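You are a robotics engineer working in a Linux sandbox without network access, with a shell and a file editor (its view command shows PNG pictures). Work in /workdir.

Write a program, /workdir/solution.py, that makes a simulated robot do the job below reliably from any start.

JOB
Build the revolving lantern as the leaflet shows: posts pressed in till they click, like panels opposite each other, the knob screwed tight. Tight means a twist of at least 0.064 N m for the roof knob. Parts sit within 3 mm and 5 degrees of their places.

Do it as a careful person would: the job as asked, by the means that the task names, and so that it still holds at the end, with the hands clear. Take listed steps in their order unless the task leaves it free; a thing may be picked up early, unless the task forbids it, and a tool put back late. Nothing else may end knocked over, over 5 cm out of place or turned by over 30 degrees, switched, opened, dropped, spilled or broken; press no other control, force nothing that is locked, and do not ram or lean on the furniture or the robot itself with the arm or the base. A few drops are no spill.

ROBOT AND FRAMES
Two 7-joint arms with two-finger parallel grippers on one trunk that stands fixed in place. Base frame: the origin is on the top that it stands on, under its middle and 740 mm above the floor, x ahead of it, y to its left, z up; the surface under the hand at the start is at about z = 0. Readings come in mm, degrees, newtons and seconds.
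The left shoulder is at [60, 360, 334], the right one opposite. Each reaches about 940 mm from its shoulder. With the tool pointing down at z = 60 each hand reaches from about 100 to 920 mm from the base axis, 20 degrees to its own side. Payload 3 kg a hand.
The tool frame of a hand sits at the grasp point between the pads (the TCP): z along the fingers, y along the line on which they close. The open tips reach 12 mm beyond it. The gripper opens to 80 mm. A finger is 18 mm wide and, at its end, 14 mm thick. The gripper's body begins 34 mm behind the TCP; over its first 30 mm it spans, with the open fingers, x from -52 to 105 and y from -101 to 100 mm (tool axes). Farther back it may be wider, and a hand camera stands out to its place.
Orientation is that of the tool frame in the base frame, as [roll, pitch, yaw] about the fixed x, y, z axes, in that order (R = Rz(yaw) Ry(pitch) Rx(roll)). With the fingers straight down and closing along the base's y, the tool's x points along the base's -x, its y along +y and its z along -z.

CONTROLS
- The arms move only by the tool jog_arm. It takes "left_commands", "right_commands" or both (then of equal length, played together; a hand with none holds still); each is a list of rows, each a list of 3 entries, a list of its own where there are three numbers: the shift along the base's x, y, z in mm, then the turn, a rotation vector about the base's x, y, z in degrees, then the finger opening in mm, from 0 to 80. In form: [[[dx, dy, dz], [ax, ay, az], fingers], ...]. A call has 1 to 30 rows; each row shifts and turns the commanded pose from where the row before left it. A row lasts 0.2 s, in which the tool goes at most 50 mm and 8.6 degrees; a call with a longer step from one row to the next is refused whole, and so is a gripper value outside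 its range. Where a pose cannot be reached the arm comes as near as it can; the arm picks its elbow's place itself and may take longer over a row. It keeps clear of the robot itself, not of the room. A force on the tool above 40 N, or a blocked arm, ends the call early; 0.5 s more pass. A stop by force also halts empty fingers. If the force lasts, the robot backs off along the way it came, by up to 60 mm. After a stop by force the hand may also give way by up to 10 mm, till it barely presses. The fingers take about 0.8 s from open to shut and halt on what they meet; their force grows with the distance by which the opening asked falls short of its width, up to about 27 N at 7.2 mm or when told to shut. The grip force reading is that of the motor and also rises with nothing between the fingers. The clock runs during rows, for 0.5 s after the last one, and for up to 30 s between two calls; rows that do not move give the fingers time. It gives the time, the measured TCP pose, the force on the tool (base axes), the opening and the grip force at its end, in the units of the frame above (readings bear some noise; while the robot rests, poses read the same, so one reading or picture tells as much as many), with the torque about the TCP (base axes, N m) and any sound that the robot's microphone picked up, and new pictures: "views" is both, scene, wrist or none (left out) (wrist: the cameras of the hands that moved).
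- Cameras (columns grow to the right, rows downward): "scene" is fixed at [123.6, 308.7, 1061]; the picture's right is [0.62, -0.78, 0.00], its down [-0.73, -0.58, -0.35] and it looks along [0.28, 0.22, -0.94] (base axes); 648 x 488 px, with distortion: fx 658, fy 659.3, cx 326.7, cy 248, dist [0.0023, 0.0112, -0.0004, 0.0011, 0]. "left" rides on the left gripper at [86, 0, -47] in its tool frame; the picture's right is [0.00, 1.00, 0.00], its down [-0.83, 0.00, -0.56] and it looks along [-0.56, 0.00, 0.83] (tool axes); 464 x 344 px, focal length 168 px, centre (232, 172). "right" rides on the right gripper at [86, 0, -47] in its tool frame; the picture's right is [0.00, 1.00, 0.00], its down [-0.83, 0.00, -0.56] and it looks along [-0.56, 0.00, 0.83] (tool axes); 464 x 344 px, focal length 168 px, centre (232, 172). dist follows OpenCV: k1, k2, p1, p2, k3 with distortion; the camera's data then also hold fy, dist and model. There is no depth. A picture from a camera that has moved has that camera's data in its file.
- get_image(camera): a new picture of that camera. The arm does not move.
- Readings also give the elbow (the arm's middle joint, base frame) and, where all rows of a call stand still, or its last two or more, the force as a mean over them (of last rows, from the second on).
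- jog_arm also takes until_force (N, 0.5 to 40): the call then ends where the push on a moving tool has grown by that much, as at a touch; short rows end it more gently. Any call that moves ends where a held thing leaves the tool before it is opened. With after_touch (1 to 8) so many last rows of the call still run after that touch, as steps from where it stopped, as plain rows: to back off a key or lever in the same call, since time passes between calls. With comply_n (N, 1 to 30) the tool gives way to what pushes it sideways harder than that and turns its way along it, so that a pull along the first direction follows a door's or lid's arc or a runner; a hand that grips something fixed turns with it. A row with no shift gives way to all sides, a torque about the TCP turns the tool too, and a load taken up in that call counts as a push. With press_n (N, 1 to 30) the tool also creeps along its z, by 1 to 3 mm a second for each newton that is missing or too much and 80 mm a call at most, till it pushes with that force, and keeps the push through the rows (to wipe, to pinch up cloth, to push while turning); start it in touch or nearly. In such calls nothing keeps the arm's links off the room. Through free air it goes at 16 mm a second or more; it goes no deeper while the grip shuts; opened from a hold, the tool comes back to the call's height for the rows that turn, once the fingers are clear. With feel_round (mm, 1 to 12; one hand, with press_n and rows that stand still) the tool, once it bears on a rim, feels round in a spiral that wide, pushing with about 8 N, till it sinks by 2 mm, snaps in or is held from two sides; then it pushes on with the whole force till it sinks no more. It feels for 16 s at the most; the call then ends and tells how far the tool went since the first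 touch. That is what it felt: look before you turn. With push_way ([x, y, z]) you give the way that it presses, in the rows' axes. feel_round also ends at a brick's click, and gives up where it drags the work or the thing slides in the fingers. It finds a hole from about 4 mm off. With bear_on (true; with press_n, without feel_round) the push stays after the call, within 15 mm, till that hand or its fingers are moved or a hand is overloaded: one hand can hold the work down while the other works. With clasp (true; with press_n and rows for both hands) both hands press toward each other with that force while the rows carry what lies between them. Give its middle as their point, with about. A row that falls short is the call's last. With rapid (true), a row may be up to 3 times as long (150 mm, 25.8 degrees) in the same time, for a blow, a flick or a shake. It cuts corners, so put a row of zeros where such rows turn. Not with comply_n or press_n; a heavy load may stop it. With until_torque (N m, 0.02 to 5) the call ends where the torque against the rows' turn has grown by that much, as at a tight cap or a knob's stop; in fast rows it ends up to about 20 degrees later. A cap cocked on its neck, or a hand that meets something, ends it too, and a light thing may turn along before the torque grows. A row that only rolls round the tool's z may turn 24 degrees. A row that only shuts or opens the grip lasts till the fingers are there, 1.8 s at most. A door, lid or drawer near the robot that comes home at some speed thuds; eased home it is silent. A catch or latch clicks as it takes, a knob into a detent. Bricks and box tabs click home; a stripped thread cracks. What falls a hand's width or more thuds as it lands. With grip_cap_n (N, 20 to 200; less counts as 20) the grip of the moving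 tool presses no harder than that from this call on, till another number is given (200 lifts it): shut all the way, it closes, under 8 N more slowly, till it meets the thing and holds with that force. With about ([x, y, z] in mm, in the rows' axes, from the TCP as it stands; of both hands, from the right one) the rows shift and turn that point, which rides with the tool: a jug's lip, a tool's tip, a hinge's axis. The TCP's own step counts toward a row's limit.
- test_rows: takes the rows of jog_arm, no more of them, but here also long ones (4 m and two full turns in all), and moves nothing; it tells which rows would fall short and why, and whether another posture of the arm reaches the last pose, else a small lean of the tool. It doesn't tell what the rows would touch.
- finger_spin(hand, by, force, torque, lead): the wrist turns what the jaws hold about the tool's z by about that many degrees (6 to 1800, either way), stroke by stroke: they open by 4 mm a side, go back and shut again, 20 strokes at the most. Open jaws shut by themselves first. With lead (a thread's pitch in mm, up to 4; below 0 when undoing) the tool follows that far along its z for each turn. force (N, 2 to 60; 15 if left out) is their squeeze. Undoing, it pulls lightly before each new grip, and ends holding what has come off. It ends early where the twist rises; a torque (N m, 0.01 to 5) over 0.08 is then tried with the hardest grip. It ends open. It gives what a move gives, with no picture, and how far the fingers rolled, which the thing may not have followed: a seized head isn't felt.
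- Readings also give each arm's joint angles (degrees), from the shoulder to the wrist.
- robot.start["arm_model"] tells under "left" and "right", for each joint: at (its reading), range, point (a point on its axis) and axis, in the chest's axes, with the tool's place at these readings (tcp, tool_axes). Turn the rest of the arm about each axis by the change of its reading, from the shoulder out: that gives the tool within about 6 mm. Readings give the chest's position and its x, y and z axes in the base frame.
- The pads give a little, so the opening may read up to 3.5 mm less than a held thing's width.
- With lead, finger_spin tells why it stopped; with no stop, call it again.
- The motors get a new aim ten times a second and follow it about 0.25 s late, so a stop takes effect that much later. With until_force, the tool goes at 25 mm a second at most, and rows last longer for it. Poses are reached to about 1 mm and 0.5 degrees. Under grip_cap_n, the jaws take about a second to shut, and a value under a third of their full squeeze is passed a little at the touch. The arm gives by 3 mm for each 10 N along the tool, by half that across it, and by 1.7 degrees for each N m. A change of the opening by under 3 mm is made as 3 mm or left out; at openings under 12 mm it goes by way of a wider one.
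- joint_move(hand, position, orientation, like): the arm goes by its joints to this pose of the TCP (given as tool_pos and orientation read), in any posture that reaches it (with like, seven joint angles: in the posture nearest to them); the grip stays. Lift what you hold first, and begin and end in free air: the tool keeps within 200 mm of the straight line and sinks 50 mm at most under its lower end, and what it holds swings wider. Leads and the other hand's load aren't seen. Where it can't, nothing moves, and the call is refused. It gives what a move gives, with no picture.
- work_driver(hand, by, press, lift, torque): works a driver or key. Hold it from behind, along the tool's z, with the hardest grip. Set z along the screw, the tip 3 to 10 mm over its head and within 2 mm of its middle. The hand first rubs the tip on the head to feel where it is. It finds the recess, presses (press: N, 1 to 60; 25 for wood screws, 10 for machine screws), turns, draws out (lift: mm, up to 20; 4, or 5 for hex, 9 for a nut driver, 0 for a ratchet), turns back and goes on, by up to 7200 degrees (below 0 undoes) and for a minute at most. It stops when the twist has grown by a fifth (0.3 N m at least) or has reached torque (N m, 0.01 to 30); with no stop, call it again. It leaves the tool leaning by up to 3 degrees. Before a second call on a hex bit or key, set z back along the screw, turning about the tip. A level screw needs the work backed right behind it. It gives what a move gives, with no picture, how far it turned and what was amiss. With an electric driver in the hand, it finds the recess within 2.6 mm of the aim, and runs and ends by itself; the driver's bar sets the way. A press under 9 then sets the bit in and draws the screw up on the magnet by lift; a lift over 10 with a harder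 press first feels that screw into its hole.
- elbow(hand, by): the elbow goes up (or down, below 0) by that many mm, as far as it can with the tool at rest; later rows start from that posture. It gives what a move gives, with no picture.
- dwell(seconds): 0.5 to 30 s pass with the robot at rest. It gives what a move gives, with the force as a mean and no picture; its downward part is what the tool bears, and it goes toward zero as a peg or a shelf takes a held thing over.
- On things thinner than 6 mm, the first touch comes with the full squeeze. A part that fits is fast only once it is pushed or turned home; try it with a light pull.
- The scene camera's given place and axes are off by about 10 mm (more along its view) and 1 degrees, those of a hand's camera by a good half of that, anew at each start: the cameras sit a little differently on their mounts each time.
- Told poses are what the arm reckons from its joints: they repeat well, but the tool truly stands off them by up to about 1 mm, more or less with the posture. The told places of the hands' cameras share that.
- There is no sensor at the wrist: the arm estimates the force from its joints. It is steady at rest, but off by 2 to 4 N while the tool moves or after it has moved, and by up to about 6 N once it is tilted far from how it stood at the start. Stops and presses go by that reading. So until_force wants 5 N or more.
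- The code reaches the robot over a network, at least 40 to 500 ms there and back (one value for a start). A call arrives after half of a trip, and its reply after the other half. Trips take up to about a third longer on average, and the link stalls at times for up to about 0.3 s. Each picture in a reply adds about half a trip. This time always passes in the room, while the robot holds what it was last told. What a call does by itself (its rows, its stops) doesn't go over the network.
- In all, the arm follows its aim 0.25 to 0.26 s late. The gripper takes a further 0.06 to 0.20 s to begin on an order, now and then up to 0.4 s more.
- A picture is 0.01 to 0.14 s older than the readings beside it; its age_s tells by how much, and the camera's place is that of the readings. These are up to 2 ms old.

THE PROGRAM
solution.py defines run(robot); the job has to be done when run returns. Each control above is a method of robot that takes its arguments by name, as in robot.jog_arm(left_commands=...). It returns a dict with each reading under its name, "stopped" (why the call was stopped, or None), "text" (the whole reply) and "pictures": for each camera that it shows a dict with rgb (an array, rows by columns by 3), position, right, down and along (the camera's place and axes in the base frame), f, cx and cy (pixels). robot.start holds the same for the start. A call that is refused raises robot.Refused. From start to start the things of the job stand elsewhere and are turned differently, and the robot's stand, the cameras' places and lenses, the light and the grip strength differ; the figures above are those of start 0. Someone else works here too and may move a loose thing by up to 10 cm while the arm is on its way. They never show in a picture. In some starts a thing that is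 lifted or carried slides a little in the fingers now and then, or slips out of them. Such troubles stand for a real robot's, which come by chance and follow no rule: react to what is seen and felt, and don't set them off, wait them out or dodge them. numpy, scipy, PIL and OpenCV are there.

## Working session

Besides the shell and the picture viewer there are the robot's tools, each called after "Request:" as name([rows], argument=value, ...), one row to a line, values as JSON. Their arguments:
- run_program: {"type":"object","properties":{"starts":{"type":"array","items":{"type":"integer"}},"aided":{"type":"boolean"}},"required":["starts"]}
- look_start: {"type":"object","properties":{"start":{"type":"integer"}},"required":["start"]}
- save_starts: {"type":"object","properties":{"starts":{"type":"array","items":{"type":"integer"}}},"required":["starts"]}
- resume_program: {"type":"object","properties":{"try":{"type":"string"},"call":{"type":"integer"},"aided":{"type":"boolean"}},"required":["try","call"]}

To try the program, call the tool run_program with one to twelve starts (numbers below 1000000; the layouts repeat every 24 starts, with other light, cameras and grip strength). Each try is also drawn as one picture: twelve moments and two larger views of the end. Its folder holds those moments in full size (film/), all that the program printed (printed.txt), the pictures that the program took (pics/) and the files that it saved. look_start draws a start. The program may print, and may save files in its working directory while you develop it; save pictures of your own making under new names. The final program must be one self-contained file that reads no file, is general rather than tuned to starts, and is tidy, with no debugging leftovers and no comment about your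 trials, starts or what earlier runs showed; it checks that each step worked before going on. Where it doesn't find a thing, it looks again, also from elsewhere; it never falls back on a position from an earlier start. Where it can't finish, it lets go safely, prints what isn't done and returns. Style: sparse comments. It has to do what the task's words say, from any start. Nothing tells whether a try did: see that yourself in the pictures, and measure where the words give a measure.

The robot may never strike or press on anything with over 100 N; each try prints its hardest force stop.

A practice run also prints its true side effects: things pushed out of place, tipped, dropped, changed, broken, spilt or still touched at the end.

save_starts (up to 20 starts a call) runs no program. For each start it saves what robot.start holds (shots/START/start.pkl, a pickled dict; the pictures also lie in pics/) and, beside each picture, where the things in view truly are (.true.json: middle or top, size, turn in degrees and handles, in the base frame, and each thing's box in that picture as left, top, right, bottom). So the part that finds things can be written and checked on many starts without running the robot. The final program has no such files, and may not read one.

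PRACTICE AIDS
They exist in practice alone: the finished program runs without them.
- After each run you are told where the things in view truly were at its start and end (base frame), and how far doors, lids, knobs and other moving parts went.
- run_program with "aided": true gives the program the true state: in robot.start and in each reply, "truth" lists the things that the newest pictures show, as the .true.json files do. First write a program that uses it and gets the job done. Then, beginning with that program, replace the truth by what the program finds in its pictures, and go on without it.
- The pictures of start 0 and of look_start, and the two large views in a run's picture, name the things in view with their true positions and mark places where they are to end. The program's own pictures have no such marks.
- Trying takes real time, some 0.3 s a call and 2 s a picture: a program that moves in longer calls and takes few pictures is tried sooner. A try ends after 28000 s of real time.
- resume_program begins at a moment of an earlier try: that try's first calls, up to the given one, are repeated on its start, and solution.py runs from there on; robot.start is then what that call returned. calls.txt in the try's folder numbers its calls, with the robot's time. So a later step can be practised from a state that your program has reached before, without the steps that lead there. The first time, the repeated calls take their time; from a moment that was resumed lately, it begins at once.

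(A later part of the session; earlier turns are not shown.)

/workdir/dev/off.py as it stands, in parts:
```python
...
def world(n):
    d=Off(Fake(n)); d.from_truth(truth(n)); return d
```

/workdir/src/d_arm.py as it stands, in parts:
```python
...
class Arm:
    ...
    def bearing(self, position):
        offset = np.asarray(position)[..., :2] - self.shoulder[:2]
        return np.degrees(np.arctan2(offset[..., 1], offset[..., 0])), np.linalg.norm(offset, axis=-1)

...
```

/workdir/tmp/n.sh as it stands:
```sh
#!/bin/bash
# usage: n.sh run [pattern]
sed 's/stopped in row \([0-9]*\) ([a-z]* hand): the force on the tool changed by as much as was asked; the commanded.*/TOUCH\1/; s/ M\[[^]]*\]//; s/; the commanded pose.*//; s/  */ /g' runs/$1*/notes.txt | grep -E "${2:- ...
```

```bash
cd /workdir; cat src/h_build.py dev/dlib.py dev/e9.py dev/see.py
```

```text
# ---------------------------------------------------------------- building

# Height over its seat from which a part can strike, how far short of the seat it counts as in, and the push to send it home.
FITS = {"lamp": (8, 4, 8), "spindle": (16, 6, 22), "drum": (67, 6, 0), "post": (13, 6, 0), "panel": (110, 5, 6),
        "frame": (14, 3, 10), "roof": (10, 3, 10), "knob": (11, 12, 0)}


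class Builder(Handler):
    def loose(self, kind, colour=None):
        return [t for t in self.things if t.kind == kind and t.seat is None and colour in (None, t.colour)]

    def fitted(self, kind):
        return [t for t in self.things if t.kind == kind and t.seat is not None]

    def clearance(self, *without):
        """For each cell of the table between the kit's parts, the distance to the nearest thing."""
        heights = height_map([(t.shape, t.frame) for t in self.things if t not in without])
        free = (np.maximum(heights, self.clutter) < 4).astype(np.uint8)
        return cv2.distanceTransform(free, cv2.DIST_L2, 5) * CELL * self.area

    def aim(self, load):
        view = load.arm.view()
        self.refit_held(load, view)
        share, frame = self.refit_lantern([view])
        self.place_lantern(frame)

    def lower(self, load, seat, offset):
        """Brings the held part down on its seat; gives how far above it the part has stopped."""
        arm, entry = load.arm, FITS[load.thing.kind][0]

        def goal(height):
            return moved(self.base.frame @ seat, height * UP + offset) @ inverse(load.held)

        for height in (entry + 12, entry + 5):
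            self.aim(load)
            self.settle(arm, goal(height), look=True, step=12)
        self.aim(load)
        off = inverse(self.base.frame @ seat) @ load.frame
        self.note("off", off[:3, 3], turn_of(off))
        heights = (entry - 14, 22, -6) if entry > 30 else (-6,)
        for height, step in zip(heights, (4, 8, 4)):
            if not arm.go(goal(height), step=step, until_force=7):
                break
        self.note("in", load.frame[2, 3], arm=arm)
        self.check_load()
        return load.frame[2, 3] - seat[2, 3]

    def press(self, arm, force):
        """Pushes down with that force and eases off again."""
        arm.jog(arm.rest_rows(8), press_n=force, push_way=[0, 0, -1])
        self.note("press", self.load.frame[2, 3], arm=arm)
        heard = arm.heard
        arm.go(moved(arm.tool, 0.36 * force * UP), step=4, rest=1)
        self.note("eased", self.load.frame[2, 3], arm=arm)
        return heard or arm.heard

    def insert(self, load, seat):
        arm, kind = load.arm, load.thing.kind
        entry, within, push = FITS[kind]
        for attempt, offset in enumerate(((0, 0), (0, 0), (1.2, 0), (-1.2, 0), (0, 1.2), (0, -1.2))):
            left = self.lower(load, seat, arm.tool[:3, :2] @ offset * (1, 1, 0))
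            clicked = arm.heard
            if within < left < entry + 4 and attempt and kind not in ("drum", "spindle"):
                arm.jog(arm.rest_rows(4), press_n=9, push_way=[0, 0, -1], feel_round=3)
                self.note("felt", load.frame[2, 3], arm=arm)
                clicked, left = arm.heard, load.frame[2, 3] - seat[2, 3]
            if left < within:
                break
            self.note("MISS", kind, left)
            arm.go(moved(arm.tool, (max(entry - left, 0) + 16) * UP), step=6, look=True)
            self.check_load()
        else:
            raise Failed("the %s does not go into its place" % kind)
        if push:
            self.press(arm, push)
        if kind == "post":
            for force in (16, 24, 30):
                if clicked:
                    break
                clicked = self.press(arm, force)
            self.note("clicked", clicked)

    def install(self, thing, seats):
        """Puts the thing on one of the seats, given in the base's frame, and tells on which."""
        for _ in range(6):
            try:
                if thing.kind == "knob":
                    self.stand_up(thing)
                arm, hold, slant, index, spin = self.choose(thing, [self.base.frame @ seat for seat in seats])
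                seat, top = seats[index] @ spin, 170 + hold[2, 3]
                load = self.take(arm, thing, hold, slant, top)
                above = moved(self.base.frame @ seat, (FITS[thing.kind][0] + 55) * UP)
                self.travel(arm, above @ inverse(load.held), top, look=True)
                self.insert(load, seat)
                break
            except Lost as lost:
                self.find(lost.thing)
        else:
            raise Failed("the %s kept getting away" % thing.kind)
        if thing.kind == "knob":
            return self.screw(load, seat)
        if thing.kind == "post" and not self.fitted("post"):
            self.make_room(load)
        self.release()
        self.truth(arm, thing.kind, "base", near=self.base.place)
        thing.seat = seat
        self.place_lantern(self.base.frame)
        view = arm.view()
        self.place_lantern(self.refit_lantern([view])[1])
        share, frame = self.refit(thing, [view], 0.5 if thing.kind == "spindle" else 1.0)
        off = inverse(thing.frame) @ frame
        self.note("seat", thing.kind, share, off[:3, 3], turn_of(off))
        if thing.kind in ("lamp", "spindle", "roof"):
            thing.seat = inverse(self.base.frame) @ frame
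            self.place_lantern(self.base.frame)
        return index

    def make_room(self, load):
        """Slides the lantern by its first post away from the left shoulder, where no hand could finish it."""
        arm, place = load.arm, self.base.place[:2]
        if self.arms[0].bearing(place)[1] > 335:
            return
        free = self.clearance(self.base, *[t for t in self.things if t.seat is not None], load.thing)
        tall = cv2.distanceTransform((self.clutter < 90).astype(np.uint8), cv2.DIST_L2, 5) * CELL
        spots = GRID[free > 106]
        way = place + np.linspace(0.25, 1, 8)[:, None, None] * (spots - place)
        spots = spots[free[cells(way)].min(0) > min(102, free[cells(place)] - 3)]
        if not len(spots):
            return
        worth = (np.minimum(self.arms[0].bearing(spots)[1], 390) - 0.25 * np.linalg.norm(spots - place, axis=1)
                 + np.minimum(tall[cells(spots)], 150))
        start = arm.tool
        arm.go(moved(start, np.append(spots[worth.argmax()] - place, 0)), step=8, rest=1, until_force=16)
        self.note("dragged", spots[worth.argmax()], arm=arm)
        self.place_lantern(arm.tool @ inverse(start) @ self.base.frame)

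    def screw(self, load, seat):
        arm = load.arm
        for by, torque in ((360, 0.04), (720, 0.04), (1080, 0.04), (1080, 0.04), (180, 0.075)):
            arm.call("finger_spin", hand=arm.hand, by=by, force=15, torque=torque, lead=1.5)
            self.note("spin", load.frame[2, 3], arm=arm)
            arm.opening = arm.gap
            arm.jog(arm.rest_rows(1), look=True)
            self.refit_lantern([arm.view()])
            self.truth(arm, "knob", "base", "roof", near=self.base.place)
        self.release()

    def turnings(self, thing):
        """Plans to take the lying knob and set it down in the open, upright if the hand can tip that far."""
        space, free = self.space(thing), self.clearance(thing)
        heading = np.degrees(np.arctan2(thing.frame[1, 2], thing.frame[0, 2]))
        ways = [(0, -40, 22), (0, -46, 22), (0, -34, 22), (180, 22, -40)]
        ways += [(yaw, tilt, tilt) for yaw in range(0, 360, 18) for tilt in (0, -24, -36, -46)]
        plans = []
        for arm in self.arms:
            radius = arm.bearing(GRID)[1]
            worth = np.minimum(free, 150) - 0.3 * np.abs(radius - 480) - 0.5 * np.maximum(300 - self.arms[0].bearing(GRID)[1], 0)
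            spot = GRID.reshape(-1, 2)[np.where(free > 50, worth, -1e4).argmax()]
            grasps = [pose((*apply(thing.frame, (0, 0, 12 if yaw % 180 < 30 or yaw % 180 > 150 else 17))[:2],
                            max(tip_depth(first) + 1, 0.9 * abs(first) - 22)), downward(heading + yaw, first))
                      for yaw, first, _ in ways]
            take, slants = self.rate(arm, grasps, 56, space, 190, np.zeros((0, 3)))
            for k in np.flatnonzero(take < 40):
                yaw, first, second = ways[k]
                tools = [pose((*spot, 0), downward(facing, second)) for facing in range(0, 360, 30)]
                low = apply(tools[0] @ inverse(grasps[k]) @ thing.frame, thing.shape.edges[:, :3])[:, 2].min()
                tools = [moved(tool, UP * max(0.5 - low, tip_depth(second) + 0.5)) for tool in tools]
                give = self.rate(arm, tools, 44, space, 190)[0]
                extra = 12 + abs(wrap(yaw, 90)) / 6 + 2 * (abs(wrap(yaw, 180)) > 45) if first == second else 0.3 * abs(abs(first - second) - 62)
                plans.append((take[k] + give.min() + extra, arm, grasps[k], slants[k], tools[give.argmin()], 44 if extra < 12 else 56))
        return sorted(plans, key=lambda entry: entry[0])

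    def stand_up(self, thing):
        for _ in range(5):
            if lean_of(thing.frame) < 20:
                return
            for price, arm, grasp, slant, goal, opening in self.turnings(thing)[:50]:
                if price < 60 and self.feasible(arm, grasp, slant, goal, 190):
                    break
            else:
                raise Failed("no way to stand the knob up")
            self.note("== stand", arm.hand, price, 180 - lean_of(grasp), 180 - lean_of(goal), slant)
            self.take(arm, thing, inverse(thing.frame) @ grasp, slant, 190, opening)
            self.travel(arm, moved(goal, 25 * UP), 190)
            arm.go(moved(goal, -UP), step=6, until_force=6)
            self.note("set", arm=arm)
            self.release()
            self.find(thing)
        raise Failed("the knob would not stand")

    def build(self):
        self.install(self.loose("lamp")[0], [flat(z=14)])
        self.install(self.loose("spindle")[0], [flat(*self.fitted("lamp")[0].seat[:2, 3], 20)])
        tip = apply(self.fitted("spindle")[0].seat, (0, 0, 102))
        self.install(self.loose("drum")[0], [flat(*tip[:2], 58)])
        seats = [flat(*corner, 9) for corner in CORNERS]
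        for post in self.loose("post"):
            seats.pop(self.install(post, seats))
        sides = [flat(yaw=yaw) @ flat(0, SOCKET, BASE_TOP) for yaw in SQUARE]
        first, second = self.loose("panel", "red")
        index = self.install(first, sides)
        self.install(second, [sides[index - 2]])
        sides = [sides[index - 1], sides[index - 3]]
        for panel in self.loose("panel", "yellow"):
            sides.pop(self.install(panel, sides))
        self.install(self.loose("frame")[0], [flat(z=132)])
        self.install(self.loose("roof")[0], [flat(z=136)])
        self.install(self.loose("knob")[0], [self.fitted("roof")[0].seat @ flat(z=61)])
import pickle, traceback, time
np.set_printoptions(precision=2, suppress=True, linewidth=190)
NAMES={'lantern base':'base','round lamp':'lamp','brass spindle':'spindle','picture drum':'drum','top frame':'frame','lantern roof':'roof','grooved post':'post','roof knob':'knob','red lantern panel':'panel','yellow lantern panel':'panel'}
class Logged:
    LOG=[]; VIEWS=[]; TEXT=[]
    def note(self,*words,arm=None,entries=None,**data):
        s=' '.join(('%.2f'%w if isinstance(w,float) else str(w)) for w in words)
        if arm is not None:
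            r=arm.reading; extra=[l for l in r['text'].split('\n') if l.strip() and not l.startswith(('clock','left_','right_','chest','left joints','right joints','stops so'))]
            s+=' %s t%.0f %s F%s M%s gap %.1f/%.0f %s'%(arm.hand[0],r['clock'],arm.tool[:3,3].round(1),arm.force,r[arm.hand+'_moment'],arm.gap,r[arm.hand+'_grasp_force'],' | '.join(extra)[:260])
        if entries is not None:
            names={id(v):k for k,v in SHAPES.items()}; E=[]
            for e in entries:
                if not any(e[0] is v for v in self.VIEWS): self.VIEWS.append(e[0])
                E.append(([e[0] is v for v in self.VIEWS].index(True),e[1],names.get(id(e[2])),e[3],[(names.get(id(a)),b) for a,b in e[4]]))
            s='#%d '%len(self.LOG)+s; self.LOG.append(E)
        self.TEXT.append(s); open('notes.txt','a').write(s+'\n')
    def dump(self):
        V=[dict(v.__dict__,rgb=v.rgb.astype(np.uint8),fingers=None) for v in self.VIEWS]
        pickle.dump((V,self.LOG),open('log.pkl','wb'))
    def truth(self,arm,*kinds,near=None):
        for t in arm.reading.get('truth',[]):
            if NAMES.get(t['name']) in kinds and (near is None or np.hypot(*(np.array(t['centre'][:2])-near[:2]))<110): self.note('    truth',t['name'],t['centre'],t['yaw'],t['tilt'],t['foot_top_z'])
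    def from_truth(self,tr):
        T=[]
        for t in tr:
            k=NAMES.get(t['name']); c=t['centre']
            if not k:
                if 'leaflet' in t['name']:
                    loc=apply(inverse(flat(c[0],c[1],0,t['yaw'])),lift(GRID,0)); m=(abs(loc[...,0])<210)&(abs(loc[...,1])<97)
                    self.clutter[m]=np.maximum(self.clutter[m],np.minimum((loc[...,1][m]+97)*1.9,265))
                elif 'hold' not in t['name']:
                    loc=apply(inverse(flat(c[0],c[1],0,t['yaw'])),lift(GRID,0)); m=(abs(loc[...,0])<t['size'][0]/2+2)&(abs(loc[...,1])<t['size'][1]/2+2)
                    self.clutter[m]=np.maximum(self.clutter[m],t['foot_top_z'][1])
                continue
            F=flat(c[0],c[1],t['foot_top_z'][0],t['yaw'])
            if k=='knob': F=flat(c[0],c[1],13,t['yaw'])@pose((0,0,0),turn((0,90,0)))@pose((0,0,-18))
            T.append(Thing(k,F,t['name'].split()[0] if k=='panel' else None))
        P=sorted([t for t in T if t.kind=='post'],key=lambda t:t.place[0]); T.append(Thing('rack',flat(*P[1].place[:2],0,yaw_of(P[1].frame)+90)))
        P=[t for t in T if t.kind=='panel']; T.append(Thing('stand',flat(*np.mean([p.place[:2] for p in P],0),0,yaw_of(P[0].frame))))
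        self.things=T; self.base=[t for t in T if t.kind=='base'][0]
        self.area=np.zeros(GRID.shape[:2],np.uint8); cv2.fillConvexPoly(self.area,cv2.convexHull(np.array([cells(t.place)[::-1] for t in T],np.int32)),1); self.area=cv2.dilate(self.area,disc(30))
    def true_survey(self):
        tr={}
        def add(r):
            for t in r['truth']: tr[(t['name'],tuple(t['centre']))]=t
        add(self.robot.start); L,R=self.arms; S=[]
        for a in self.arms:
            a.opening=0.0; a.go(moved(a.tool,UP*max(1,360-a.tool[2,3])))
        self.park(R); self.active=L
        for b,r in((62,400),(15,400),(-38,420)):
            self.travel(L,self.polar(L,b,r,310,-28),310,look=True); add(L.reading); S.append(L.view())
        self.from_truth(tr.values()); self.calibrate(L); self.use(R); R.opening=0.0
        for b,r in((72,560),(45,430)):
            self.travel(R,self.polar(R,b,r,310,-28),310,look=True); add(R.reading); S.append(R.view())
        self.calibrate(R)
        for v in S: v.camera=v.told@nudge(self.arms[v.hand=='right'].lens)
        self.note('survey',entries=[(v,v.camera,self.base.shape,self.base.frame,[]) for v in S])
        pickle.dump(list(tr.values()),open('truth.pkl','wb'))

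    def true_find(self,thing):
        arm=self.active; arm.opening=60.; arm.go(moved(arm.tool,UP*max(1,170-arm.tool[2,3])),rest=2,look=True)
        C=[t for t in arm.reading['truth'] if NAMES.get(t['name'])==thing.kind and (thing.colour or '') in t['name'] and not any(o is not thing and o.kind==thing.kind and np.hypot(*(o.place[:2]-t['centre'][:2]))<12 for o in self.things)]
        if not C: raise Failed('not seen '+thing.kind)
        t=min(C,key=lambda t:np.hypot(*(thing.place[:2]-t['centre'][:2]))); c=t['centre']; self.note('FOUND',thing.kind,c,t['yaw'],t['tilt'],t['foot_top_z'],'was',thing.place)
        thing.frame=flat(c[0],c[1],t['foot_top_z'][0],t['yaw'])
        if thing.kind=='knob' and t['foot_top_z'][1]<31: thing.frame=flat(c[0],c[1],13,t['yaw'])@pose((0,0,0),turn((0,90,0)))@pose((0,0,-18))
        elif t['tilt']>15: raise Failed('fallen '+thing.kind)
class Dev(Logged,Builder):
    find=Logged.true_find
def run(robot):
    d=Dev(robot)
    try: d.true_survey(); d.build()
    except Exception: d.note('EXC',traceback.format_exc()[-400:])
    d.dump()
import sys,pickle,glob
sys.path.insert(0,'/workdir/dev')
for f in sorted(glob.glob('/workdir/src/[a-h]_*.py')): exec(open(f).read())
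np.set_printoptions(precision=2,suppress=True,linewidth=170)
from mont import mont
def load(run):
    V,L=pickle.load(open(glob.glob(f'/workdir/runs/{run}*/log.pkl')[0],'rb')); W=[]
    for d in V:
        v=View.__new__(View); v.__dict__=dict(d,rgb=d['rgb'].astype(np.float32),fingers=fingers(d['gap'])); W.append(v)
    return [[(W[i],c,SHAPES.get(k),F,[(SHAPES[a],b) for a,b in o if a]) for i,c,k,F,o in E] for E in L]
def overlay(entries,size=520,pad=14,dots=True,box=None):
    v=entries[-1][0]; entries=[e for e in entries if e[0] is v]
    SS=[Sight(*e) for e in entries]; SS=[S for S in SS if len(S.points)]
    if box is None:
        a=np.vstack([S.pixels for S in SS]) if SS else np.array([[150,120],[310,330]])
        c=(a.min(0)+a.max(0))/2; h=np.ptp(a,axis=0).max()/2+pad
    else: c=np.array(box[:2],float); h=box[2]
    s=size/(2*h); M=np.array([[s,0,size/2-s*c[0]],[0,s,size/2-s*c[1]]])
    im=cv2.warpAffine(v.rgb[:,:,::-1].astype(np.uint8),M,(size,size),flags=cv2.INTER_CUBIC)
    for S in SS if dots else []:
        S.measure(2); ok=((np.abs(S.offsets)<0.9)&(S.weights>0.15)).any(1)
        for p,o in zip(S.pixels,ok): cv2.circle(im,tuple(int(round(t*16)) for t in M@[*p,1]),24,(0,255,0) if o else (255,0,255),-1,cv2.LINE_AA,4)
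    return im
if __name__=='__main__':
    L=load(sys.argv[1]); ims=[]
    for t in sys.argv[2].split(','):
        n=int(t.rstrip('rf')); ims.append((t,overlay(L[n],int(sys.argv[4]) if len(sys.argv)>4 else 480,dots='r' not in t,box=(232,172,232) if 'f' in t else None)))
    mont(ims,'/workdir/tmp/a.png',int(sys.argv[3]) if len(sys.argv)>3 else 4,1)
def ortho(v,cam,F,xr,yr,s=8,grid=10):
    xs=np.arange(xr[0],xr[1],1/s); ys=np.arange(yr[1],yr[0],-1/s)
    P=F[:3,3]+xs[None,:,None]*F[:3,0]+ys[:,None,None]*F[:3,1]
    im=cv2.remap(v.rgb[:,:,::-1].astype(np.uint8),v.project(P,cam).astype(np.float32),None,cv2.INTER_CUBIC)
    for y in range(int(np.ceil(yr[0]/grid)*grid),int(yr[1]),grid):
        r=int((yr[1]-y)*s); cv2.line(im,(0,r),(14,r),(255,255,0),1); cv2.putText(im,str(y),(16,r+4),0,0.4,(255,255,0),1)
    for x in range(int(np.ceil(xr[0]/grid)*grid),int(xr[1]),grid):
        c=int((x-xr[0])*s); cv2.line(im,(c,im.shape[0]-12),(c,im.shape[0]),(255,255,0),1); cv2.putText(im,str(x),(c-6,im.shape[0]-14),0,0.4,(255,255,0),1)
    return im

def bundle(make,d0,groups,sp=(1.5,1.5,1.5,1,1,1),sd=1.5,reaches=(4,3,2,2,2),fixed=()):
    """groups: list of (F,[(view,cam,others)])"""
    names=[k for k in d0 if k not in fixed]; n=len(names); x=np.zeros(n+6*len(groups)); prior=np.array([sd]*n+list(sp)*len(groups))
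    shape=lambda x: make(**dict(d0,**{k:d0[k]+x[i] for i,k in enumerate(names)}))
    for reach in reaches:
        sh0=shape(x); alt=[shape(x+0.01*np.eye(len(x))[i]) for i in range(n)]; J=[];O=[];W=[];E=[]
        for g,(F0,vs) in enumerate(groups):
            p=x[n+6*g:n+6*g+6]; F=F0@nudge(p)
            for v,c,o in vs:
                S=Sight(v,c,sh0,F,o); E.append((v,c,sh0,F,o))
                if not len(S.points): continue
                S.measure(reach); j=np.zeros((len(S.points),len(x))); eye=apply(inverse(F),c[:3,3])
                f=lambda G,P:((v.project(apply(G,P),c)-S.pixels)*S.normal).sum(1)/0.01
                for i in range(n): j[:,i]=f(F,alt[i].outline(eye)[S.keep,:3])
                for i in range(6): j[:,n+6*g+i]=f(F0@nudge(p+0.01*np.eye(6)[i]),S.points)
                J.append(j);O.append(S.offsets);W.append(S.weights)
        J,O,W=np.vstack(J),np.vstack(O),np.vstack(W); ch=np.zeros(len(x))
        for w in np.geomspace(reach*.6,reach*.25,5):
            m=O-(J@ch)[:,None]; vo=W*np.exp(-.5*(m/w)**2); pk=vo.argmax(1)[:,None]; wt=np.take_along_axis(vo,pk,1)[:,0]/.36
            N=J.T@(J*wt[:,None])+np.diag(prior**-2.); ch=np.linalg.solve(N,J.T@(wt*np.take_along_axis(O,pk,1)[:,0])-x/prior**2)
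        x=x+ch
    sg=np.sqrt(np.diag(np.linalg.inv(N)))
    print('share %.2f'%((np.abs(m)<.9)&(W>.15)).any(1).mean(),' '.join(f'{k}={d0[k]+x[i]:.2f}({sg[i]:.2f})' for i,k in enumerate(names)),'mean pose',x[n:].reshape(-1,6).mean(0))
    return E
def gather(runs,kind,least=0.7,far=230):
    G=[]; seen=set()
    for r in runs:
        for E in load(r):
            for v,c,sh,F,o in E:
                key=(id(v),tuple((F[:3,3]/20).round()))
                if sh is SHAPES[kind] and key not in seen and np.linalg.norm(c[:3,3]-F[:3,3])<far:
                    S=Sight(v,c,sh,F,o)
                    if len(S.points)<20: continue
                    S.measure(2)
                    if ((np.abs(S.offsets)<0.9)&(S.weights>0.15)).any(1).mean()>least: G.append((F,[(v,c,o)])); seen.add(key)
        globals().setdefault('KEEP',[]).append(G)
    return G
```

```bash
cd /workdir; tmp/n.sh 015_start3 "." 200 | tail -30; echo ======; tmp/n.sh 015_start22 "." 300 | tail -20
```

```text
eased 16.48 l t140 [240.1 -19.2 39.7] F[-1. 0.2 0.8] gap 32.5/30 
 truth lantern base [241.0, -12.0, 11.0] -99.00 0 [0.0, 22.0]
 truth round lamp [241.0, -13.0, 26.0] 150.00 0 [14.0, 38.0]
#13 lantern [-0.13 0.06 -0.09 0.01 -0. 0.02] 0.94
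#14 refit lamp [ 0.2 -1.11 0.65 -0. 0. -0. ] 0.96
seat lamp 0.96 [-0.7 0.88 0.65] [ 0. 0. -0.]
 no right 6.39 0.00 right hand would fall short: row 7, 8, 9, 10, 11, 12, 13, 14, 15, 16 (row 7: the arm would meet the other arm; short by 43.0 mm and 7.0 degrees; another posture of the arm reaches 
 no right 6.39 0.00 right hand would fall short: row 7, 8, 9, 10, 11, 12, 13, 14, 15, 16 (row 7: the arm would meet the other arm; short by 43.0 mm and 7.0 degrees; another posture of the arm reaches 
 no right 6.55 12.00 right hand would fall short: row 7, 8, 15 (row 7: the arm would meet the other arm; short by 8.0 mm and 1.0 degrees; another posture of the arm reaches the last pose)
 no right 6.55 12.00 right hand would fall short: row 7, 8, 15 (row 7: the arm would meet the other arm; short by 8.0 mm and 1.0 degrees; another posture of the arm reaches the last pose)
 no right 6.55 12.00 right hand would fall short: row 7, 8, 9, 15, 16 (row 7: the arm would meet the other arm; short by 9.0 mm and 1.0 degrees; another posture of the arm reaches the last pose)
 no right 6.55 12.00 right hand would fall short: row 7, 8, 9, 15, 16 (row 7: the arm would meet the other arm; short by 9.0 mm and 1.0 degrees; another posture of the arm reaches the last pose)
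 no right 7.32 0.00 right hand would fall short: row 7, 8, 9, 10, 11, 12, 13, 14, 15, 16 (row 7: the arm would meet the other arm; short by 25.0 mm and 4.0 degrees; another posture of the arm reaches 
 no right 7.32 0.00 right hand would fall short: row 7, 8, 9, 10, 11, 12, 13, 14, 15, 16 (row 7: the arm would meet the other arm; short by 25.0 mm and 4.0 degrees; another posture of the arm reaches 
 no right 7.41 0.00 right hand would fall short: row 7, 8, 9, 10, 11, 12, 13, 14, 15, 16 (row 7: the arm would meet the other arm; short by 25.0 mm and 3.0 degrees; another posture of the arm reaches 
 no right 7.41 0.00 right hand would fall short: row 7, 8, 9, 10, 11, 12, 13, 14, 15, 16 (row 7: the arm would meet the other arm; short by 25.0 mm and 3.0 degrees; another posture of the arm reaches 
 no right 7.44 0.00 right hand would fall short: row 7, 8, 9, 10, 11, 12, 13, 14, 15, 16 (row 7: the arm would meet the other arm; short by 26.0 mm and 4.0 degrees; another posture of the arm reaches 
 no right 7.44 0.00 right hand would fall short: row 7, 8, 9, 10, 11, 12, 13, 14, 15, 16 (row 7: the arm would meet the other arm; short by 26.0 mm and 4.0 degrees; another posture of the arm reaches 
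 no right 11.33 0.00 right hand would fall short: row 7, 8, 9, 10, 11, 12, 13, 14, 15, 16 (row 7: the arm would meet the other arm; short by 21.0 mm and 3.0 degrees; another posture of the arm reaches
 no right 11.33 0.00 right hand would fall short: row 7, 8, 9, 10, 11, 12, 13, 14, 15, 16 (row 7: the arm would meet the other arm; short by 21.0 mm and 3.0 degrees; another posture of the arm reaches
 no right 11.33 0.00 right hand would fall short: row 7, 8, 9, 10, 11, 12, 13, 14, 15, 16 (row 7: the arm would meet the other arm; short by 28.0 mm and 4.0 degrees; another posture of the arm reaches
 no right 11.33 0.00 right hand would fall short: row 7, 8, 9, 10, 11, 12, 13, 14, 15, 16 (row 7: the arm would meet the other arm; short by 28.0 mm and 4.0 degrees; another posture of the arm reaches
 no right 11.55 12.00 right hand would fall short: row 7, 8, 9, 10, 11, 12, 13, 14, 15, 16 (row 7: the arm would meet the other arm; short by 12.0 mm and 2.0 degrees; another posture of the arm reache
 no right 11.55 12.00 right hand would fall short: row 7, 8, 9, 10, 11, 12, 13, 14, 15, 16 (row 7: the arm would meet the other arm; short by 12.0 mm and 2.0 degrees; another posture of the arm reache
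EXC ion.py", line 1114, in install
 arm, hold, slant, index, spin = self.choose(thing, [self.base.frame @ seat for seat in seats])
 ~~~~~~~~~~~^^^^^^^^^^^^^^^^^^^^^^^^^^^^^^^^^^^^^^^^^^^^^^^^^^^
 File "solution.py", line 974, in choose
 raise Failed("no way to bring the %s to its place" % thing.kind)
<run_path>.Failed: no way to bring the spindle to its place
======
#0 lens left [-5.18 0.68 -6.49 0.09 0.58 -0.85 -0.3 0.24 1.58] 0.97
short l t46 [ 43.4 35. 260. ] F[0. 0.1 0.5] gap 80.1/0 left hand out of reach, approached as far as the arm can: row 1 (row 1: the arm would meet the robot's body; short by 34.0 mm and 1.0 degrees)
EXC ~~~~~~~~~~~^^^^^^^^^^^^^^^^^^^^^^^^^^^^^^^^^^^^^^^^^^^^^^^^^^^^^^^^^^^^^^^^^^^^^^^^^^^^^^
 File "solution.py", line 805, in travel
 self.settle(arm, goal, look)
 ~~~~~~~~~~~^^^^^^^^^^^^^^^^^
 File "solution.py", line 816, in settle
 raise Failed("the %s hand could not get to %s" % (arm.hand, goal[:3, 3].round()))
<run_path>.Failed: the left hand could not get to [-375. 563. 360.]
```

```bash
cd /workdir; tmp/n.sh 015_start14 "." 190 | head -70; cat tmp/p2.py dev/off.py
```

```text
#0 lens left [ 4.45 -2.49 1.76 -0.58 -0.37 0.25 -0.35 0.1 -0.29] 0.98
#1 lens right [ 6.22 0.99 3.96 0.3 0.45 0.19 0.06 -0.2 0.21] 0.96
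#2 survey
== lamp left 3.08 tilt 34.00 [0. 0.] 0
#3 refit lamp [ 0.46 0.6 0.2 0. -0. -0. ] 0.85
#4 refit lamp [ 0.08 -0.23 0.81 0. -0. -0.01] 0.89
down [ 0.28 -0.19 0.18] l t109 [156. 660.6 25. ] F[0.2 0.2 0.2] gap 54.1/0 
shut l t110 [155.9 660.8 25.1] F[0.4 0.2 0.1] gap 35.2/23 
SLID [ 1.34 -0.02 -0.51] [ 0.02 -0.12 -0. ]
#5 held lamp [-0.89 -0.02 2.82 0.02 -0.12 -0. ] 0.77
#6 lantern [-0.05 0.35 0.23 -0.01 -0. -0.25] 0.98
#7 held lamp [-0.06 -0.04 0.09 -0.04 -0.11 -0.02] 0.79
#8 lantern [-0.15 0.09 0.11 -0.02 -0.02 0.03] 0.98
#9 held lamp [-0.06 -0.07 0.13 0.06 -0.18 -0.01] 0.79
#10 lantern [-0.19 -0.03 -0.05 -0.02 -0.02 -0.03] 0.97
off [ 0.11 0.02 12.63] [-0.15 -0.2 0.23]
in 16.05 l t127 [220.5 205.2 39. ] F[1.2 1.2 0.6] gap 35.2/23 TOUCH5
press 16.06 l t129 [220.6 205.2 39. ] F[-0.4 2.3 9.2] gap 35.2/23 
eased 17.15 l t130 [220.7 205.3 40.1] F[ 0.9 1.8 -0.8] gap 35.2/24 
 truth lantern base [216.0, 210.0, 11.0] -136.00 0 [0.0, 22.0]
 truth round lamp [217.0, 209.0, 26.0] -46.00 0 [14.0, 38.0]
#11 lantern [ 0.65 -0.22 0.11 -0. -0.01 0.03] 0.99
#12 refit lamp [ 1.01 -0.6 0.97 -0. -0. -0. ] 0.93
seat lamp 0.93 [1.13 0.31 0.97] [-0. -0. -0.]
== spindle left 5.50 tilt 44.00 [0. 0.] 0
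#13 refit spindle [-0.52 1.45 -0.01 0.96 0.69 -0. ] 0.86
#14 refit spindle [ 0.2 -0.43 0.06 -0.31 -0.17 0. ] 0.85
down [-0.58 0.16 0.47] l t148 [171.2 573.1 79.3] F[ 1.3 -0.1 0. ] gap 26.2/0 
shut l t150 [171.2 573.1 79.3] F[ 1.2 -0.2 0.2] gap 6.0/23 
#15 held spindle [-0.19 0.07 -1.29 -0.12 1.46 -0.19] 0.74
#16 lantern [ 0.23 -0.43 -0.21 0. -0. 0.01] 0.92
#17 held spindle [-0.51 -0.15 -1.17 0.26 0.51 0.43] 0.76
#18 lantern [-0.25 0.27 0.18 -0. -0. 0. ] 0.94
#19 held spindle [-0.72 -0.06 -1.2 0.12 0.43 0.21] 0.77
#20 lantern [ 0.02 -0.2 -0.11 -0. -0.01 0.01] 0.95
off [ 0.32 -0.66 20.97] [ 0.04 -0.16 0.24]
in 20.62 l t168 [216.8 209.7 95.5] F[1.4 0.7 0.9] gap 6.0/23 TOUCH7
press 20.02 l t170 [217.9 208. 94.9] F[ 1.3 1.1 24. ] gap 6.0/23 
eased 22.33 l t171 [216.8 209.7 97.2] F[ 2.8 0.2 -1. ] gap 6.0/24 
 truth lantern base [216.0, 210.0, 11.0] -136.00 0 [0.0, 22.0]
 truth brass spindle [218.0, 208.0, 72.0] 65.00 4 [20.0, 125.0]
#21 lantern [-0.01 0.33 0.03 -0. 0. 0.03] 0.98
#22 refit spindle [-0.26 -0.29 -0. -1.4 -0.61 -0. ] 0.47
seat spindle 0.47 [-0.38 0.1 -0. ] [-1.17 0.98 -0. ]
== drum right 2.05 tilt 12.00 [ 0. -0.] 0
#23 refit drum [-0.29 0.52 0.48 -0. 0. -0. ] 0.80
#24 refit drum [-0.33 0.15 0.37 -0. 0. -0.01] 0.87
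down [0.04 0.29 1.39] r t199 [428.3 147.1 38.5] F[ 0.1 -1.7 2.9] gap 76.0/0 
shut r t200 [428.3 147.1 38.6] F[-0.1 -1.8 2.9] gap 54.4/9 
#25 held drum [-0.16 0.02 0.57 0.15 -0.75 0.01] 0.85
#26 lantern [-0.28 -0.81 0.17 0.01 0. -0. ] 0.92
#27 held drum [-0.15 0.08 0.46 0.09 -0.83 0. ] 0.82
#28 lantern [-0.46 0.66 0.74 -0. 0.01 0.19] 0.93
#29 held drum [-0.21 0.06 0.47 0.11 -0.79 0. ] 0.81
#30 lantern [ 0.14 0.22 0.2 -0. 0.01 0.02] 0.94
off [ 0.15 -0.37 71.85] [-0.01 -0.22 -0.04]
in 73.85 r t215 [215.2 212.4 112. ] F[ 0.6 -0.5 3.7] gap 54.2/8 TOUCH4
MISS drum 15.85
#31 held drum [-0.23 0.1 -0.01 -0.24 -2.35 -0.02] 0.81
#32 lantern [ 0.35 -0.51 -0.37 0.01 0.01 -0.18] 0.96
#33 held drum [-0.2 0.11 -0.03 -0.31 -2.4 -0.02] 0.79
#34 lantern [-0.32 0.27 0.17 -0. 0. 0.16] 0.94
#35 held drum [-0.26 0.12 -0.02 -0.37 -2.42 -0.02] 0.79
#36 lantern [ 0.09 0.11 -0.09 -0. 0.01 -0.02] 0.94
off [-0.12 -0.2 72.11] [ 0.1 0.15 -0.15]
in 74.02 r t226 [215.8 211.9 111.7] F[-0.9 -0.4 4.2] gap 54.2/8 TOUCH5
MISS drum 16.02
#37 held drum [-0.19 0.04 -0.14 -0.08 -3.08 -0.01] 0.81
#38 lantern [-0.24 -0.03 0.14 -0. 0.01 0.08] 0.95
#39 held drum [-0.23 0.11 -0.11 -0.14 -3.02 -0.01] 0.78
exec(open('/workdir/dev/off.py').read())
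for n in map(int,sys.argv[1:]):
    d=world(n); o=[]
    for k,z in (('lamp',14),('spindle',20)):
        t=[t for t in d.things if t.kind==k][0]; t0=time.time()
        P=d.plan(t,[d.base.frame@flat(z=z)]); o.append(k+' '+' '.join('%s%.0f/%d%s'%(p[1].hand[0],p[0],round(180-lean_of(p[2])),'s'*int(p[3].any())) for p in P[::3][:6])+' (%.0fs)'%(time.time()-t0))
    print(n,' | '.join(o),flush=True)
import sys,pickle,glob,json
for f in sorted(glob.glob('/workdir/src/[a-h]_*.py'))+['/workdir/dev/dlib.py']: exec(open(f).read())
class Fake:
    def __init__(s,n): s.start=pickle.load(open(f'/workdir/shots/{n}/start.pkl','rb'))
def truth(n):
    tr={}
    for f in glob.glob(f'/workdir/shots/{n}/pics/*.true.json'):
        for t in json.load(open(f))['things']: tr[(t['name'],tuple(t['centre']))]=t
    return list(tr.values())
class Off(Logged,Handler):
    def note(self,*a,**k): pass
def world(n):
    d=Off(Fake(n)); d.from_truth(truth(n)); return d
```

```bash
cd /workdir; for r in runs/01[0-5]*; do echo "== $r"; grep -E "truth (brass spindle|picture drum|round lamp)" $r/notes.txt | sed 's/  */ /g' | tr '\n' ';'; echo; done; ls runs/014_start12; tail -5 runs/014_start12/printed.txt; tmp/n.sh 015_start14 "." 190 | tail -8
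```

```text
== runs/010_start17
 truth round lamp [225.0, -85.0, 26.0] 93.00 0 [14.0, 38.0]; truth brass spindle [228.0, -84.0, 72.0] 37.00 3 [20.0, 124.0]; truth picture drum [208.0, -85.0, 100.0] 150.00 60 [54.0, 145.0];
== runs/011_start41
 truth round lamp [227.0, -85.0, 26.0] 67.00 0 [14.0, 38.0]; truth round lamp [227.0, -83.0, 26.0] 66.00 0 [14.0, 38.0]; truth brass spindle [227.0, -83.0, 72.0] -104.00 0 [20.0, 124.0];
== runs/012_start20

== runs/012_start23
 truth round lamp [208.0, -103.0, 26.0] 6.00 0 [14.0, 38.0]; truth brass spindle [208.0, -103.0, 72.0] 146.00 0 [20.0, 124.0]; truth picture drum [208.0, -103.0, 87.0] -149.00 0 [58.0, 116.0];
== runs/012_start6
 truth round lamp [306.0, -75.0, 26.0] -173.00 0 [14.0, 38.0]; truth brass spindle [307.0, -72.0, 72.0] 37.00 0 [20.0, 124.0]; truth picture drum [306.0, -72.0, 87.0] -84.00 0 [58.0, 116.0];
== runs/013_start23

== runs/013_start6

== runs/014_start12
 truth round lamp [251.0, 197.0, 26.0] -97.00 0 [14.0, 38.0]; truth brass spindle [251.0, 197.0, 72.0] 66.00 0 [20.0, 124.0]; truth picture drum [251.0, 198.0, 87.0] 64.00 0 [58.0, 116.0];
== runs/014_start20
 truth round lamp [370.0, -132.0, 26.0] 58.00 0 [14.0, 38.0]; truth brass spindle [371.0, -130.0, 72.0] -151.00 4 [20.0, 124.0]; truth picture drum [370.0, -129.0, 87.0] 80.00 4 [56.0, 118.0];
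== runs/014_start3

== runs/014_start30
 truth round lamp [306.0, -74.0, 26.0] 175.00 0 [14.0, 38.0];
== runs/015_start14
 truth round lamp [217.0, 209.0, 26.0] -46.00 0 [14.0, 38.0]; truth brass spindle [218.0, 208.0, 72.0] 65.00 4 [20.0, 125.0];
== runs/015_start22

== runs/015_start3
 truth round lamp [241.0, -13.0, 26.0] 150.00 0 [14.0, 38.0];
calls.txt
film
film.png
log.pkl
notes.txt
pics
printed.txt
solution.py
truth.pkl
 self.install(self.loose("drum")[0], [flat(*tip[:2], 58)])
 ~~~~~~~~~~~~^^^^^^^^^^^^^^^^^^^^^^^^^^^^^^^^^^^^^^^^^^^^^
 File "solution.py", line 1119, in install
 self.insert(load, seat)
 ~~~~~~~~~~~^^^^^^^^^^^^
 File "solution.py", line 1098, in insert
 raise Failed("the %s does not go into its place" % kind)
<run_path>.Failed: the drum does not go into its place
```

```bash
cd /workdir; python3 dev/see.py 015_start14 19,22r,22,30r 4 480; ls pics | head; cat shots/14/pics/000_scene.true.json | head -c 1200
```

```text
{"time_s": 0.0, "things": [{"name": "lantern base", "centre": [216.0, 210.0, 11.0], "size": [140.0, 140.0, 22.0], "yaw": -136.0, "tilt": 0, "foot_top_z": [0.0, 22.0], "box": [397, 233, 455, 280]}, {"name": "red lantern panel", "centre": [415.0, 691.0, 59.0], "size": [98.0, 3.0, 108.0], "yaw": -102.0, "tilt": 2, "foot_top_z": [5.0, 113.0], "box": [220, 246, 263, 263]}, {"name": "yellow lantern panel", "centre": [493.0, 673.0, 59.0], "size": [98.0, 3.0, 108.0], "yaw": -102.0, "tilt": 2, "foot_top_z": [5.0, 113.0], "box": [217, 217, 260, 236]}, {"name": "red lantern panel", "centre": [454.0, 682.0, 59.0], "size": [98.0, 3.0, 108.0], "yaw": -102.0, "tilt": 2, "foot_top_z": [5.0, 113.0], "box": [219, 232, 262, 250]}, {"name": "yellow lantern panel", "centre": [532.0, 665.0, 59.0], "size": [98.0, 3.0, 108.0], "yaw": -102.0, "tilt": 2, "foot_top_z":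 [5.0, 113.0], "box": [216, 203, 259, 221]}, {"name": "round lamp", "centre": [156.0, 655.0, 12.0], "size": [36.0, 36.0, 24.0], "yaw": 98.0, "tilt": 0, "foot_top_z": [0.0, 24.0], "box": [281, 334, 295, 348]}, {"name": "brass spindle", "centre": [171.0, 573.0, 56.0], "size": [14.0, 14.0, 104.0], "yaw": -89.0, "tilt": 0, "foot_top_z": [4.0, 108.0
```

View /workdir/tmp/a.png

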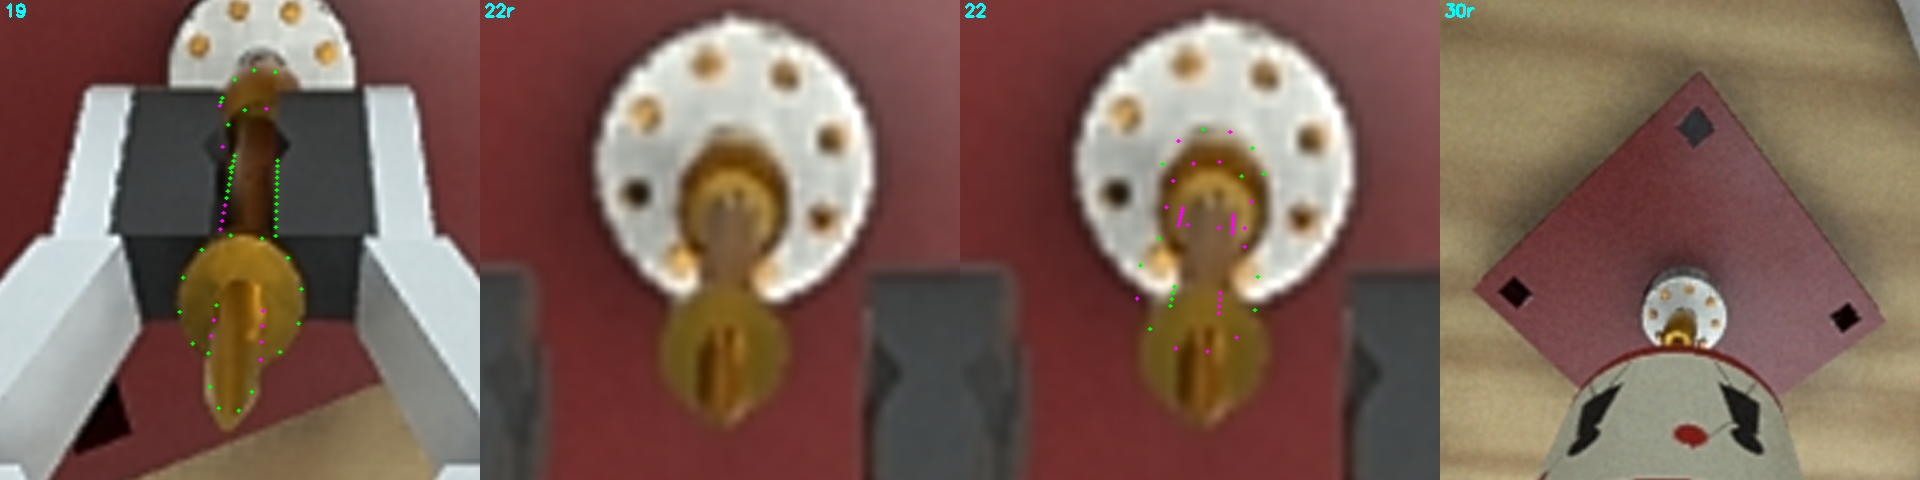

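```bash
cd /workdir; cat > tmp/q1.py <<'E'
exec(open('/workdir/dev/off.py').read())
for n in range(24):
    d=world(n); L=d.arms[0]; o=[]
    for k in ('base','lamp','spindle','drum','frame','roof','knob'):
        t=[t for t in d.things if t.kind==k][0]; b,r=L.bearing(t.place); o.append('%s %4.0f/%3.0f'%(k[:3],b,r))
    P=sorted([L.bearing(t.place)[1] for t in d.things if t.kind=='post']); Q=sorted([L.bearing(t.place)[1] for t in d.things if t.kind=='panel'])
    print('%2d'%n,' '.join(o),'post %.0f pan %.0f'%(P[0],Q[0]))
E
python3 tmp/q1.py; tmp/n.sh 015_start3 "no |==" 90 | cut -c1-24 | uniq -c | head -60; tmp/n.sh 014_start3 "no |==|EXC|Fail" 120 | head
```

```text
 0 bas  -15/294 lam   61/518 spi   72/323 dru   -7/434 fra   44/221 roo   22/412 kno   61/441 post 342 pan 526
 1 bas  -59/519 lam    0/240 spi  -23/218 dru  -43/595 fra  -75/311 roo  -34/467 kno  -31/330 post 260 pan 362
 2 bas  -67/466 lam   16/208 spi   -7/190 dru  -49/615 fra  -69/221 roo  -31/433 kno  -13/424 post 235 pan 353
 3 bas  -64/414 lam   36/127 spi   -2/178 dru  -44/487 fra  -44/208 roo  -27/366 kno   16/278 post 223 pan 335
 4 bas  -70/480 lam  -48/144 spi  -29/206 dru  -58/628 fra  -60/282 roo  -43/502 kno  -26/372 post 246 pan 306
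 5 bas  -67/402 lam   41/139 spi    5/226 dru  -23/294 fra  -47/190 roo  -18/420 kno   31/232 post 269 pan 356
 6 bas  -60/499 lam   -6/198 spi  -27/211 dru  -49/630 fra  -62/279 roo  -36/452 kno   21/220 post 254 pan 402
 7 bas  -69/336 lam    5/465 spi    0/180 dru  -53/527 fra  -30/227 roo  -28/412 kno   27/131 post 225 pan 306
      2  no left 6.72 42.00 left
      2  no left 7.12 42.00 left
      2  no left 7.14 42.00 left
      2  no left 10.20 34.00 lef
      1 == lamp left 13.30 tilt 
      1 == lamp left 3.79 tilt 4
      2  no right 6.39 0.00 righ
      4  no right 6.55 12.00 rig
      2  no right 7.32 0.00 righ
      2  no right 7.41 0.00 righ
      2  no right 7.44 0.00 righ
      4  no right 11.33 0.00 rig
      2  no right 11.55 12.00 ri
      1  raise Failed("no way to
      1 <run_path>.Failed: no wa
 no left 6.98 43.00 left hand would fall short: row 10, 11, 12 (row 10: joint 4 at its end (1 is at the shoulder); short
 no left 6.98 43.00 left hand would fall short: row 10, 11, 12 (row 10: joint 4 at its end (1 is at the shoulder); short
 no left 7.39 43.00 left hand would fall short: row 10, 11, 12 (row 10: the arm would meet the robot's body; short by 6.
 no left 7.39 43.00 left hand would fall short: row 10, 11, 12 (row 10: the arm would meet the robot's body; short by 6.
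 no left 7.48 43.00 left hand would fall short: row 10, 11, 12, 15 (row 10: the arm would meet the robot's body; short b
 no left 7.48 43.00 left hand would fall short: row 10, 11, 12, 15 (row 10: the arm would meet the robot's body; short b
EXC lution.py", line 1109, in install
 raise Failed("no way to bring the %s to its place" % thing.kind)
<run_path>.Failed: no way to bring the lamp to its place
== lamp left 6.25 tilt 34.00 [ 0.89 -0.1 ] 0Traceback (most recent call last):
  File "/workdir/tmp/q1.py", line 5, in <module>
    t=[t for t in d.things if t.kind==k][0]; b,r=L.bearing(t.place); o.append('%s %4.0f/%3.0f'%(k[:3],b,r))
      ~~~~~~~~~~~~~~~~~~~~~~~~~~~~~~~~~~^^^
IndexError: list index out of range
```

```bash
cd /workdir; sed -i 's/t=\[t for t in d.things if t.kind==k\]\[0\]; b,r=L.bearing(t.place); o.append(/T=[t for t in d.things if t.kind==k]; b,r=L.bearing(T[0].place) if T else (0,0); o.append(/; s/range(24)/range(8,24)/' tmp/q1.py; python3 tmp/q1.py; tmp/n.sh 015_start3 "." 210 | grep -v "no right" | head -32
```

```text
 8 bas  -48/343 lam   39/179 spi   27/273 dru  -29/448 fra   -6/186 roo   -3/387 kno    0/  0 post 312 pan 298
 9 bas  -72/440 lam   -2/546 spi  -23/282 dru  -54/557 fra  -70/243 roo  -38/443 kno    9/141 post 323 pan 293
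10 bas  -66/460 lam    5/188 spi  -35/156 dru  -51/557 fra  -48/322 roo  -32/453 kno  -74/217 post 195 pan 385
11 bas  -68/430 lam    9/438 spi  -24/190 dru  -55/581 fra  -57/279 roo  -39/495 kno   15/192 post 234 pan 411
12 bas  -41/250 lam   59/324 spi   47/280 dru  -16/397 fra   18/204 roo    8/388 kno   76/289 post 312 pan 480
13 bas  -75/484 lam -103/132 spi  -24/278 dru  -58/549 fra  -54/341 roo  -40/503 kno   24/172 post 318 pan 327
14 bas  -44/216 lam   72/310 spi   62/240 dru  -30/427 fra   21/223 roo    3/381 kno   21/466 post 265 pan 485
15 bas  -41/267 lam   33/585 spi   52/247 dru  -25/394 fra   11/188 roo    6/362 kno   67/275 post 279 pan 429
16 bas  -64/411 lam   35/141 spi   -9/184 dru  -46/615 fra  -46/253 roo  -29/449 kno  -80/182 post 229 pan 300
17 bas  -70/474 lam    3/200 spi  -29/206 dru  -53/574 fra  -52/305 roo  -36/482 kno  -15/457 post 246 pan 344
18 bas  -70/479 lam  -53/144 spi  -22/233 dru  -54/690 fra  -57/303 roo  -34/450 kno   -8/158 post 276 pan 404
19 bas  -43/234 lam   76/217 spi   47/310 dru  -20/406 fra    6/225 roo   15/395 kno   59/180 post 341 pan 389
20 bas  -58/581 lam   14/182 spi  -31/175 dru  -48/467 fra  -59/330 roo  -32/427 kno   -2/450 post 215 pan 267
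21 bas  -75/494 lam   12/212 spi  -28/229 dru  -54/637 fra  -56/334 roo  -38/446 kno  -51/132 post 267 pan 327
22 bas  -75/541 lam  -14/242 spi  -51/162 dru  -52/678 fra  -68/318 roo  -42/497 kno  -13/152 post 195 pan 401
23 bas  -72/485 lam   16/188 spi  -23/297 dru  -54/610 fra  -75/260 roo  -33/474 kno  -50/309 post 341 pan 306
#0 lens left [-3. -5.07 -9.84 0.54 0.14 0.22 0.11 0.75 0.64] 0.96
#1 lens right [ 2.42 -2.8 -9.72 0.03 0.03 -0.51 0.24 -0.58 0.2 ] 0.97
#2 survey
 no left 6.72 42.00 left hand would fall short: row 10, 12, 13 (row 10: joint 4 at its end (1 is at the shoulder); short by 30.0 mm and 0.0 degrees; another posture of the arm reaches the last pose)
 no left 6.72 42.00 left hand would fall short: row 10, 12, 13 (row 10: joint 4 at its end (1 is at the shoulder); short by 30.0 mm and 0.0 degrees; another posture of the arm reaches the last pose)
 no left 7.12 42.00 left hand would fall short: row 10, 11, 12, 15 (row 10: the arm would meet the robot's body; short by 11.0 mm and 0.0 degrees; another posture of the arm reaches the last pose)
 no left 7.12 42.00 left hand would fall short: row 10, 11, 12, 15 (row 10: the arm would meet the robot's body; short by 11.0 mm and 0.0 degrees; another posture of the arm reaches the last pose)
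 no left 7.14 42.00 left hand would fall short: row 10, 11, 12 (row 10: the arm would meet the robot's body; short by 3.0 mm and 0.0 degrees; another posture of the arm reaches the last pose)
 no left 7.14 42.00 left hand would fall short: row 10, 11, 12 (row 10: the arm would meet the robot's body; short by 3.0 mm and 0.0 degrees; another posture of the arm reaches the last pose)
 no left 10.20 34.00 left hand would fall short: row 10, 11, 12 (row 10: the arm would meet the robot's body; short by 20.0 mm and 0.0 degrees; another posture of the arm reaches the last pose)
 no left 10.20 34.00 left hand would fall short: row 10, 11, 12 (row 10: the arm would meet the robot's body; short by 20.0 mm and 0.0 degrees; another posture of the arm reaches the last pose)
== lamp left 13.30 tilt 47.00 [0.71 0.56] 0
#3 refit lamp [-0.05 -0.53 0.18 -0. -0. -0. ] 0.96
#4 refit lamp [ 0.24 0.48 0.87 -0. 0. -0. ] 0.96
down [ 0.6 -0.28 0.22] l t105 [164.2 441.4 25.1] F[-0.1 1.2 -1.2] gap 53.8/0 
shut l t106 [164.1 441.3 25.1] F[-0.1 1.1 -1.2] gap 0.0/22 
LOST lamp l t106 [164.1 441.3 25.1] F[-0.1 1.1 -1.2] gap 0.0/22 
FOUND lamp [144.0, 517.0, 12.0] -46.00 0 [0.0, 24.0] was [162.36 434.78 0. ]
== lamp left 3.79 tilt 42.00 [0. 0.] 0
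#5 refit lamp [ 1.08 -0.23 0.18 0. -0. -0. ] 0.97
#6 refit lamp [-0.38 0.04 0.56 0. -0. -0.01] 0.93
down [ 0.28 -0.02 -0.45] l t120 [147.7 522.9 25.2] F[ 0. -0.7 -0.1] gap 54.0/0 
shut l t122 [147.7 522.9 25.2] F[ 0.1 -0.6 0.1] gap 32.8/30 
#7 held lamp [ 0.7 -0.11 -0.51 -0.07 0.28 -0.05] 0.90
#8 lantern [-0.5 0.02 -0.26 -0. -0. -0.17] 0.98
#9 held lamp [ 0.78 -0.13 -0.58 -0.04 -0.02 -0.05] 0.94
#10 lantern [-0.08 0.29 0.18 0. -0. -0.09] 0.94
SLID [ 1.05 -0.08 -0.71] [0.74 0.27 0.05]
#11 held lamp [ 1.05 -0.08 -0.71 0.74 -4.73 0.02] 0.97
#12 lantern [ 0.15 -0.1 -0.05 0. -0. 0.02] 0.93
off [ 0.08 -0.08 13.81] [ 0.06 -0.36 0.25]
in 15.49 l t137 [239.9 -18.8 38.7] F[-1.6 0.1 1.6] gap 32.5/30 TOUCH5
```

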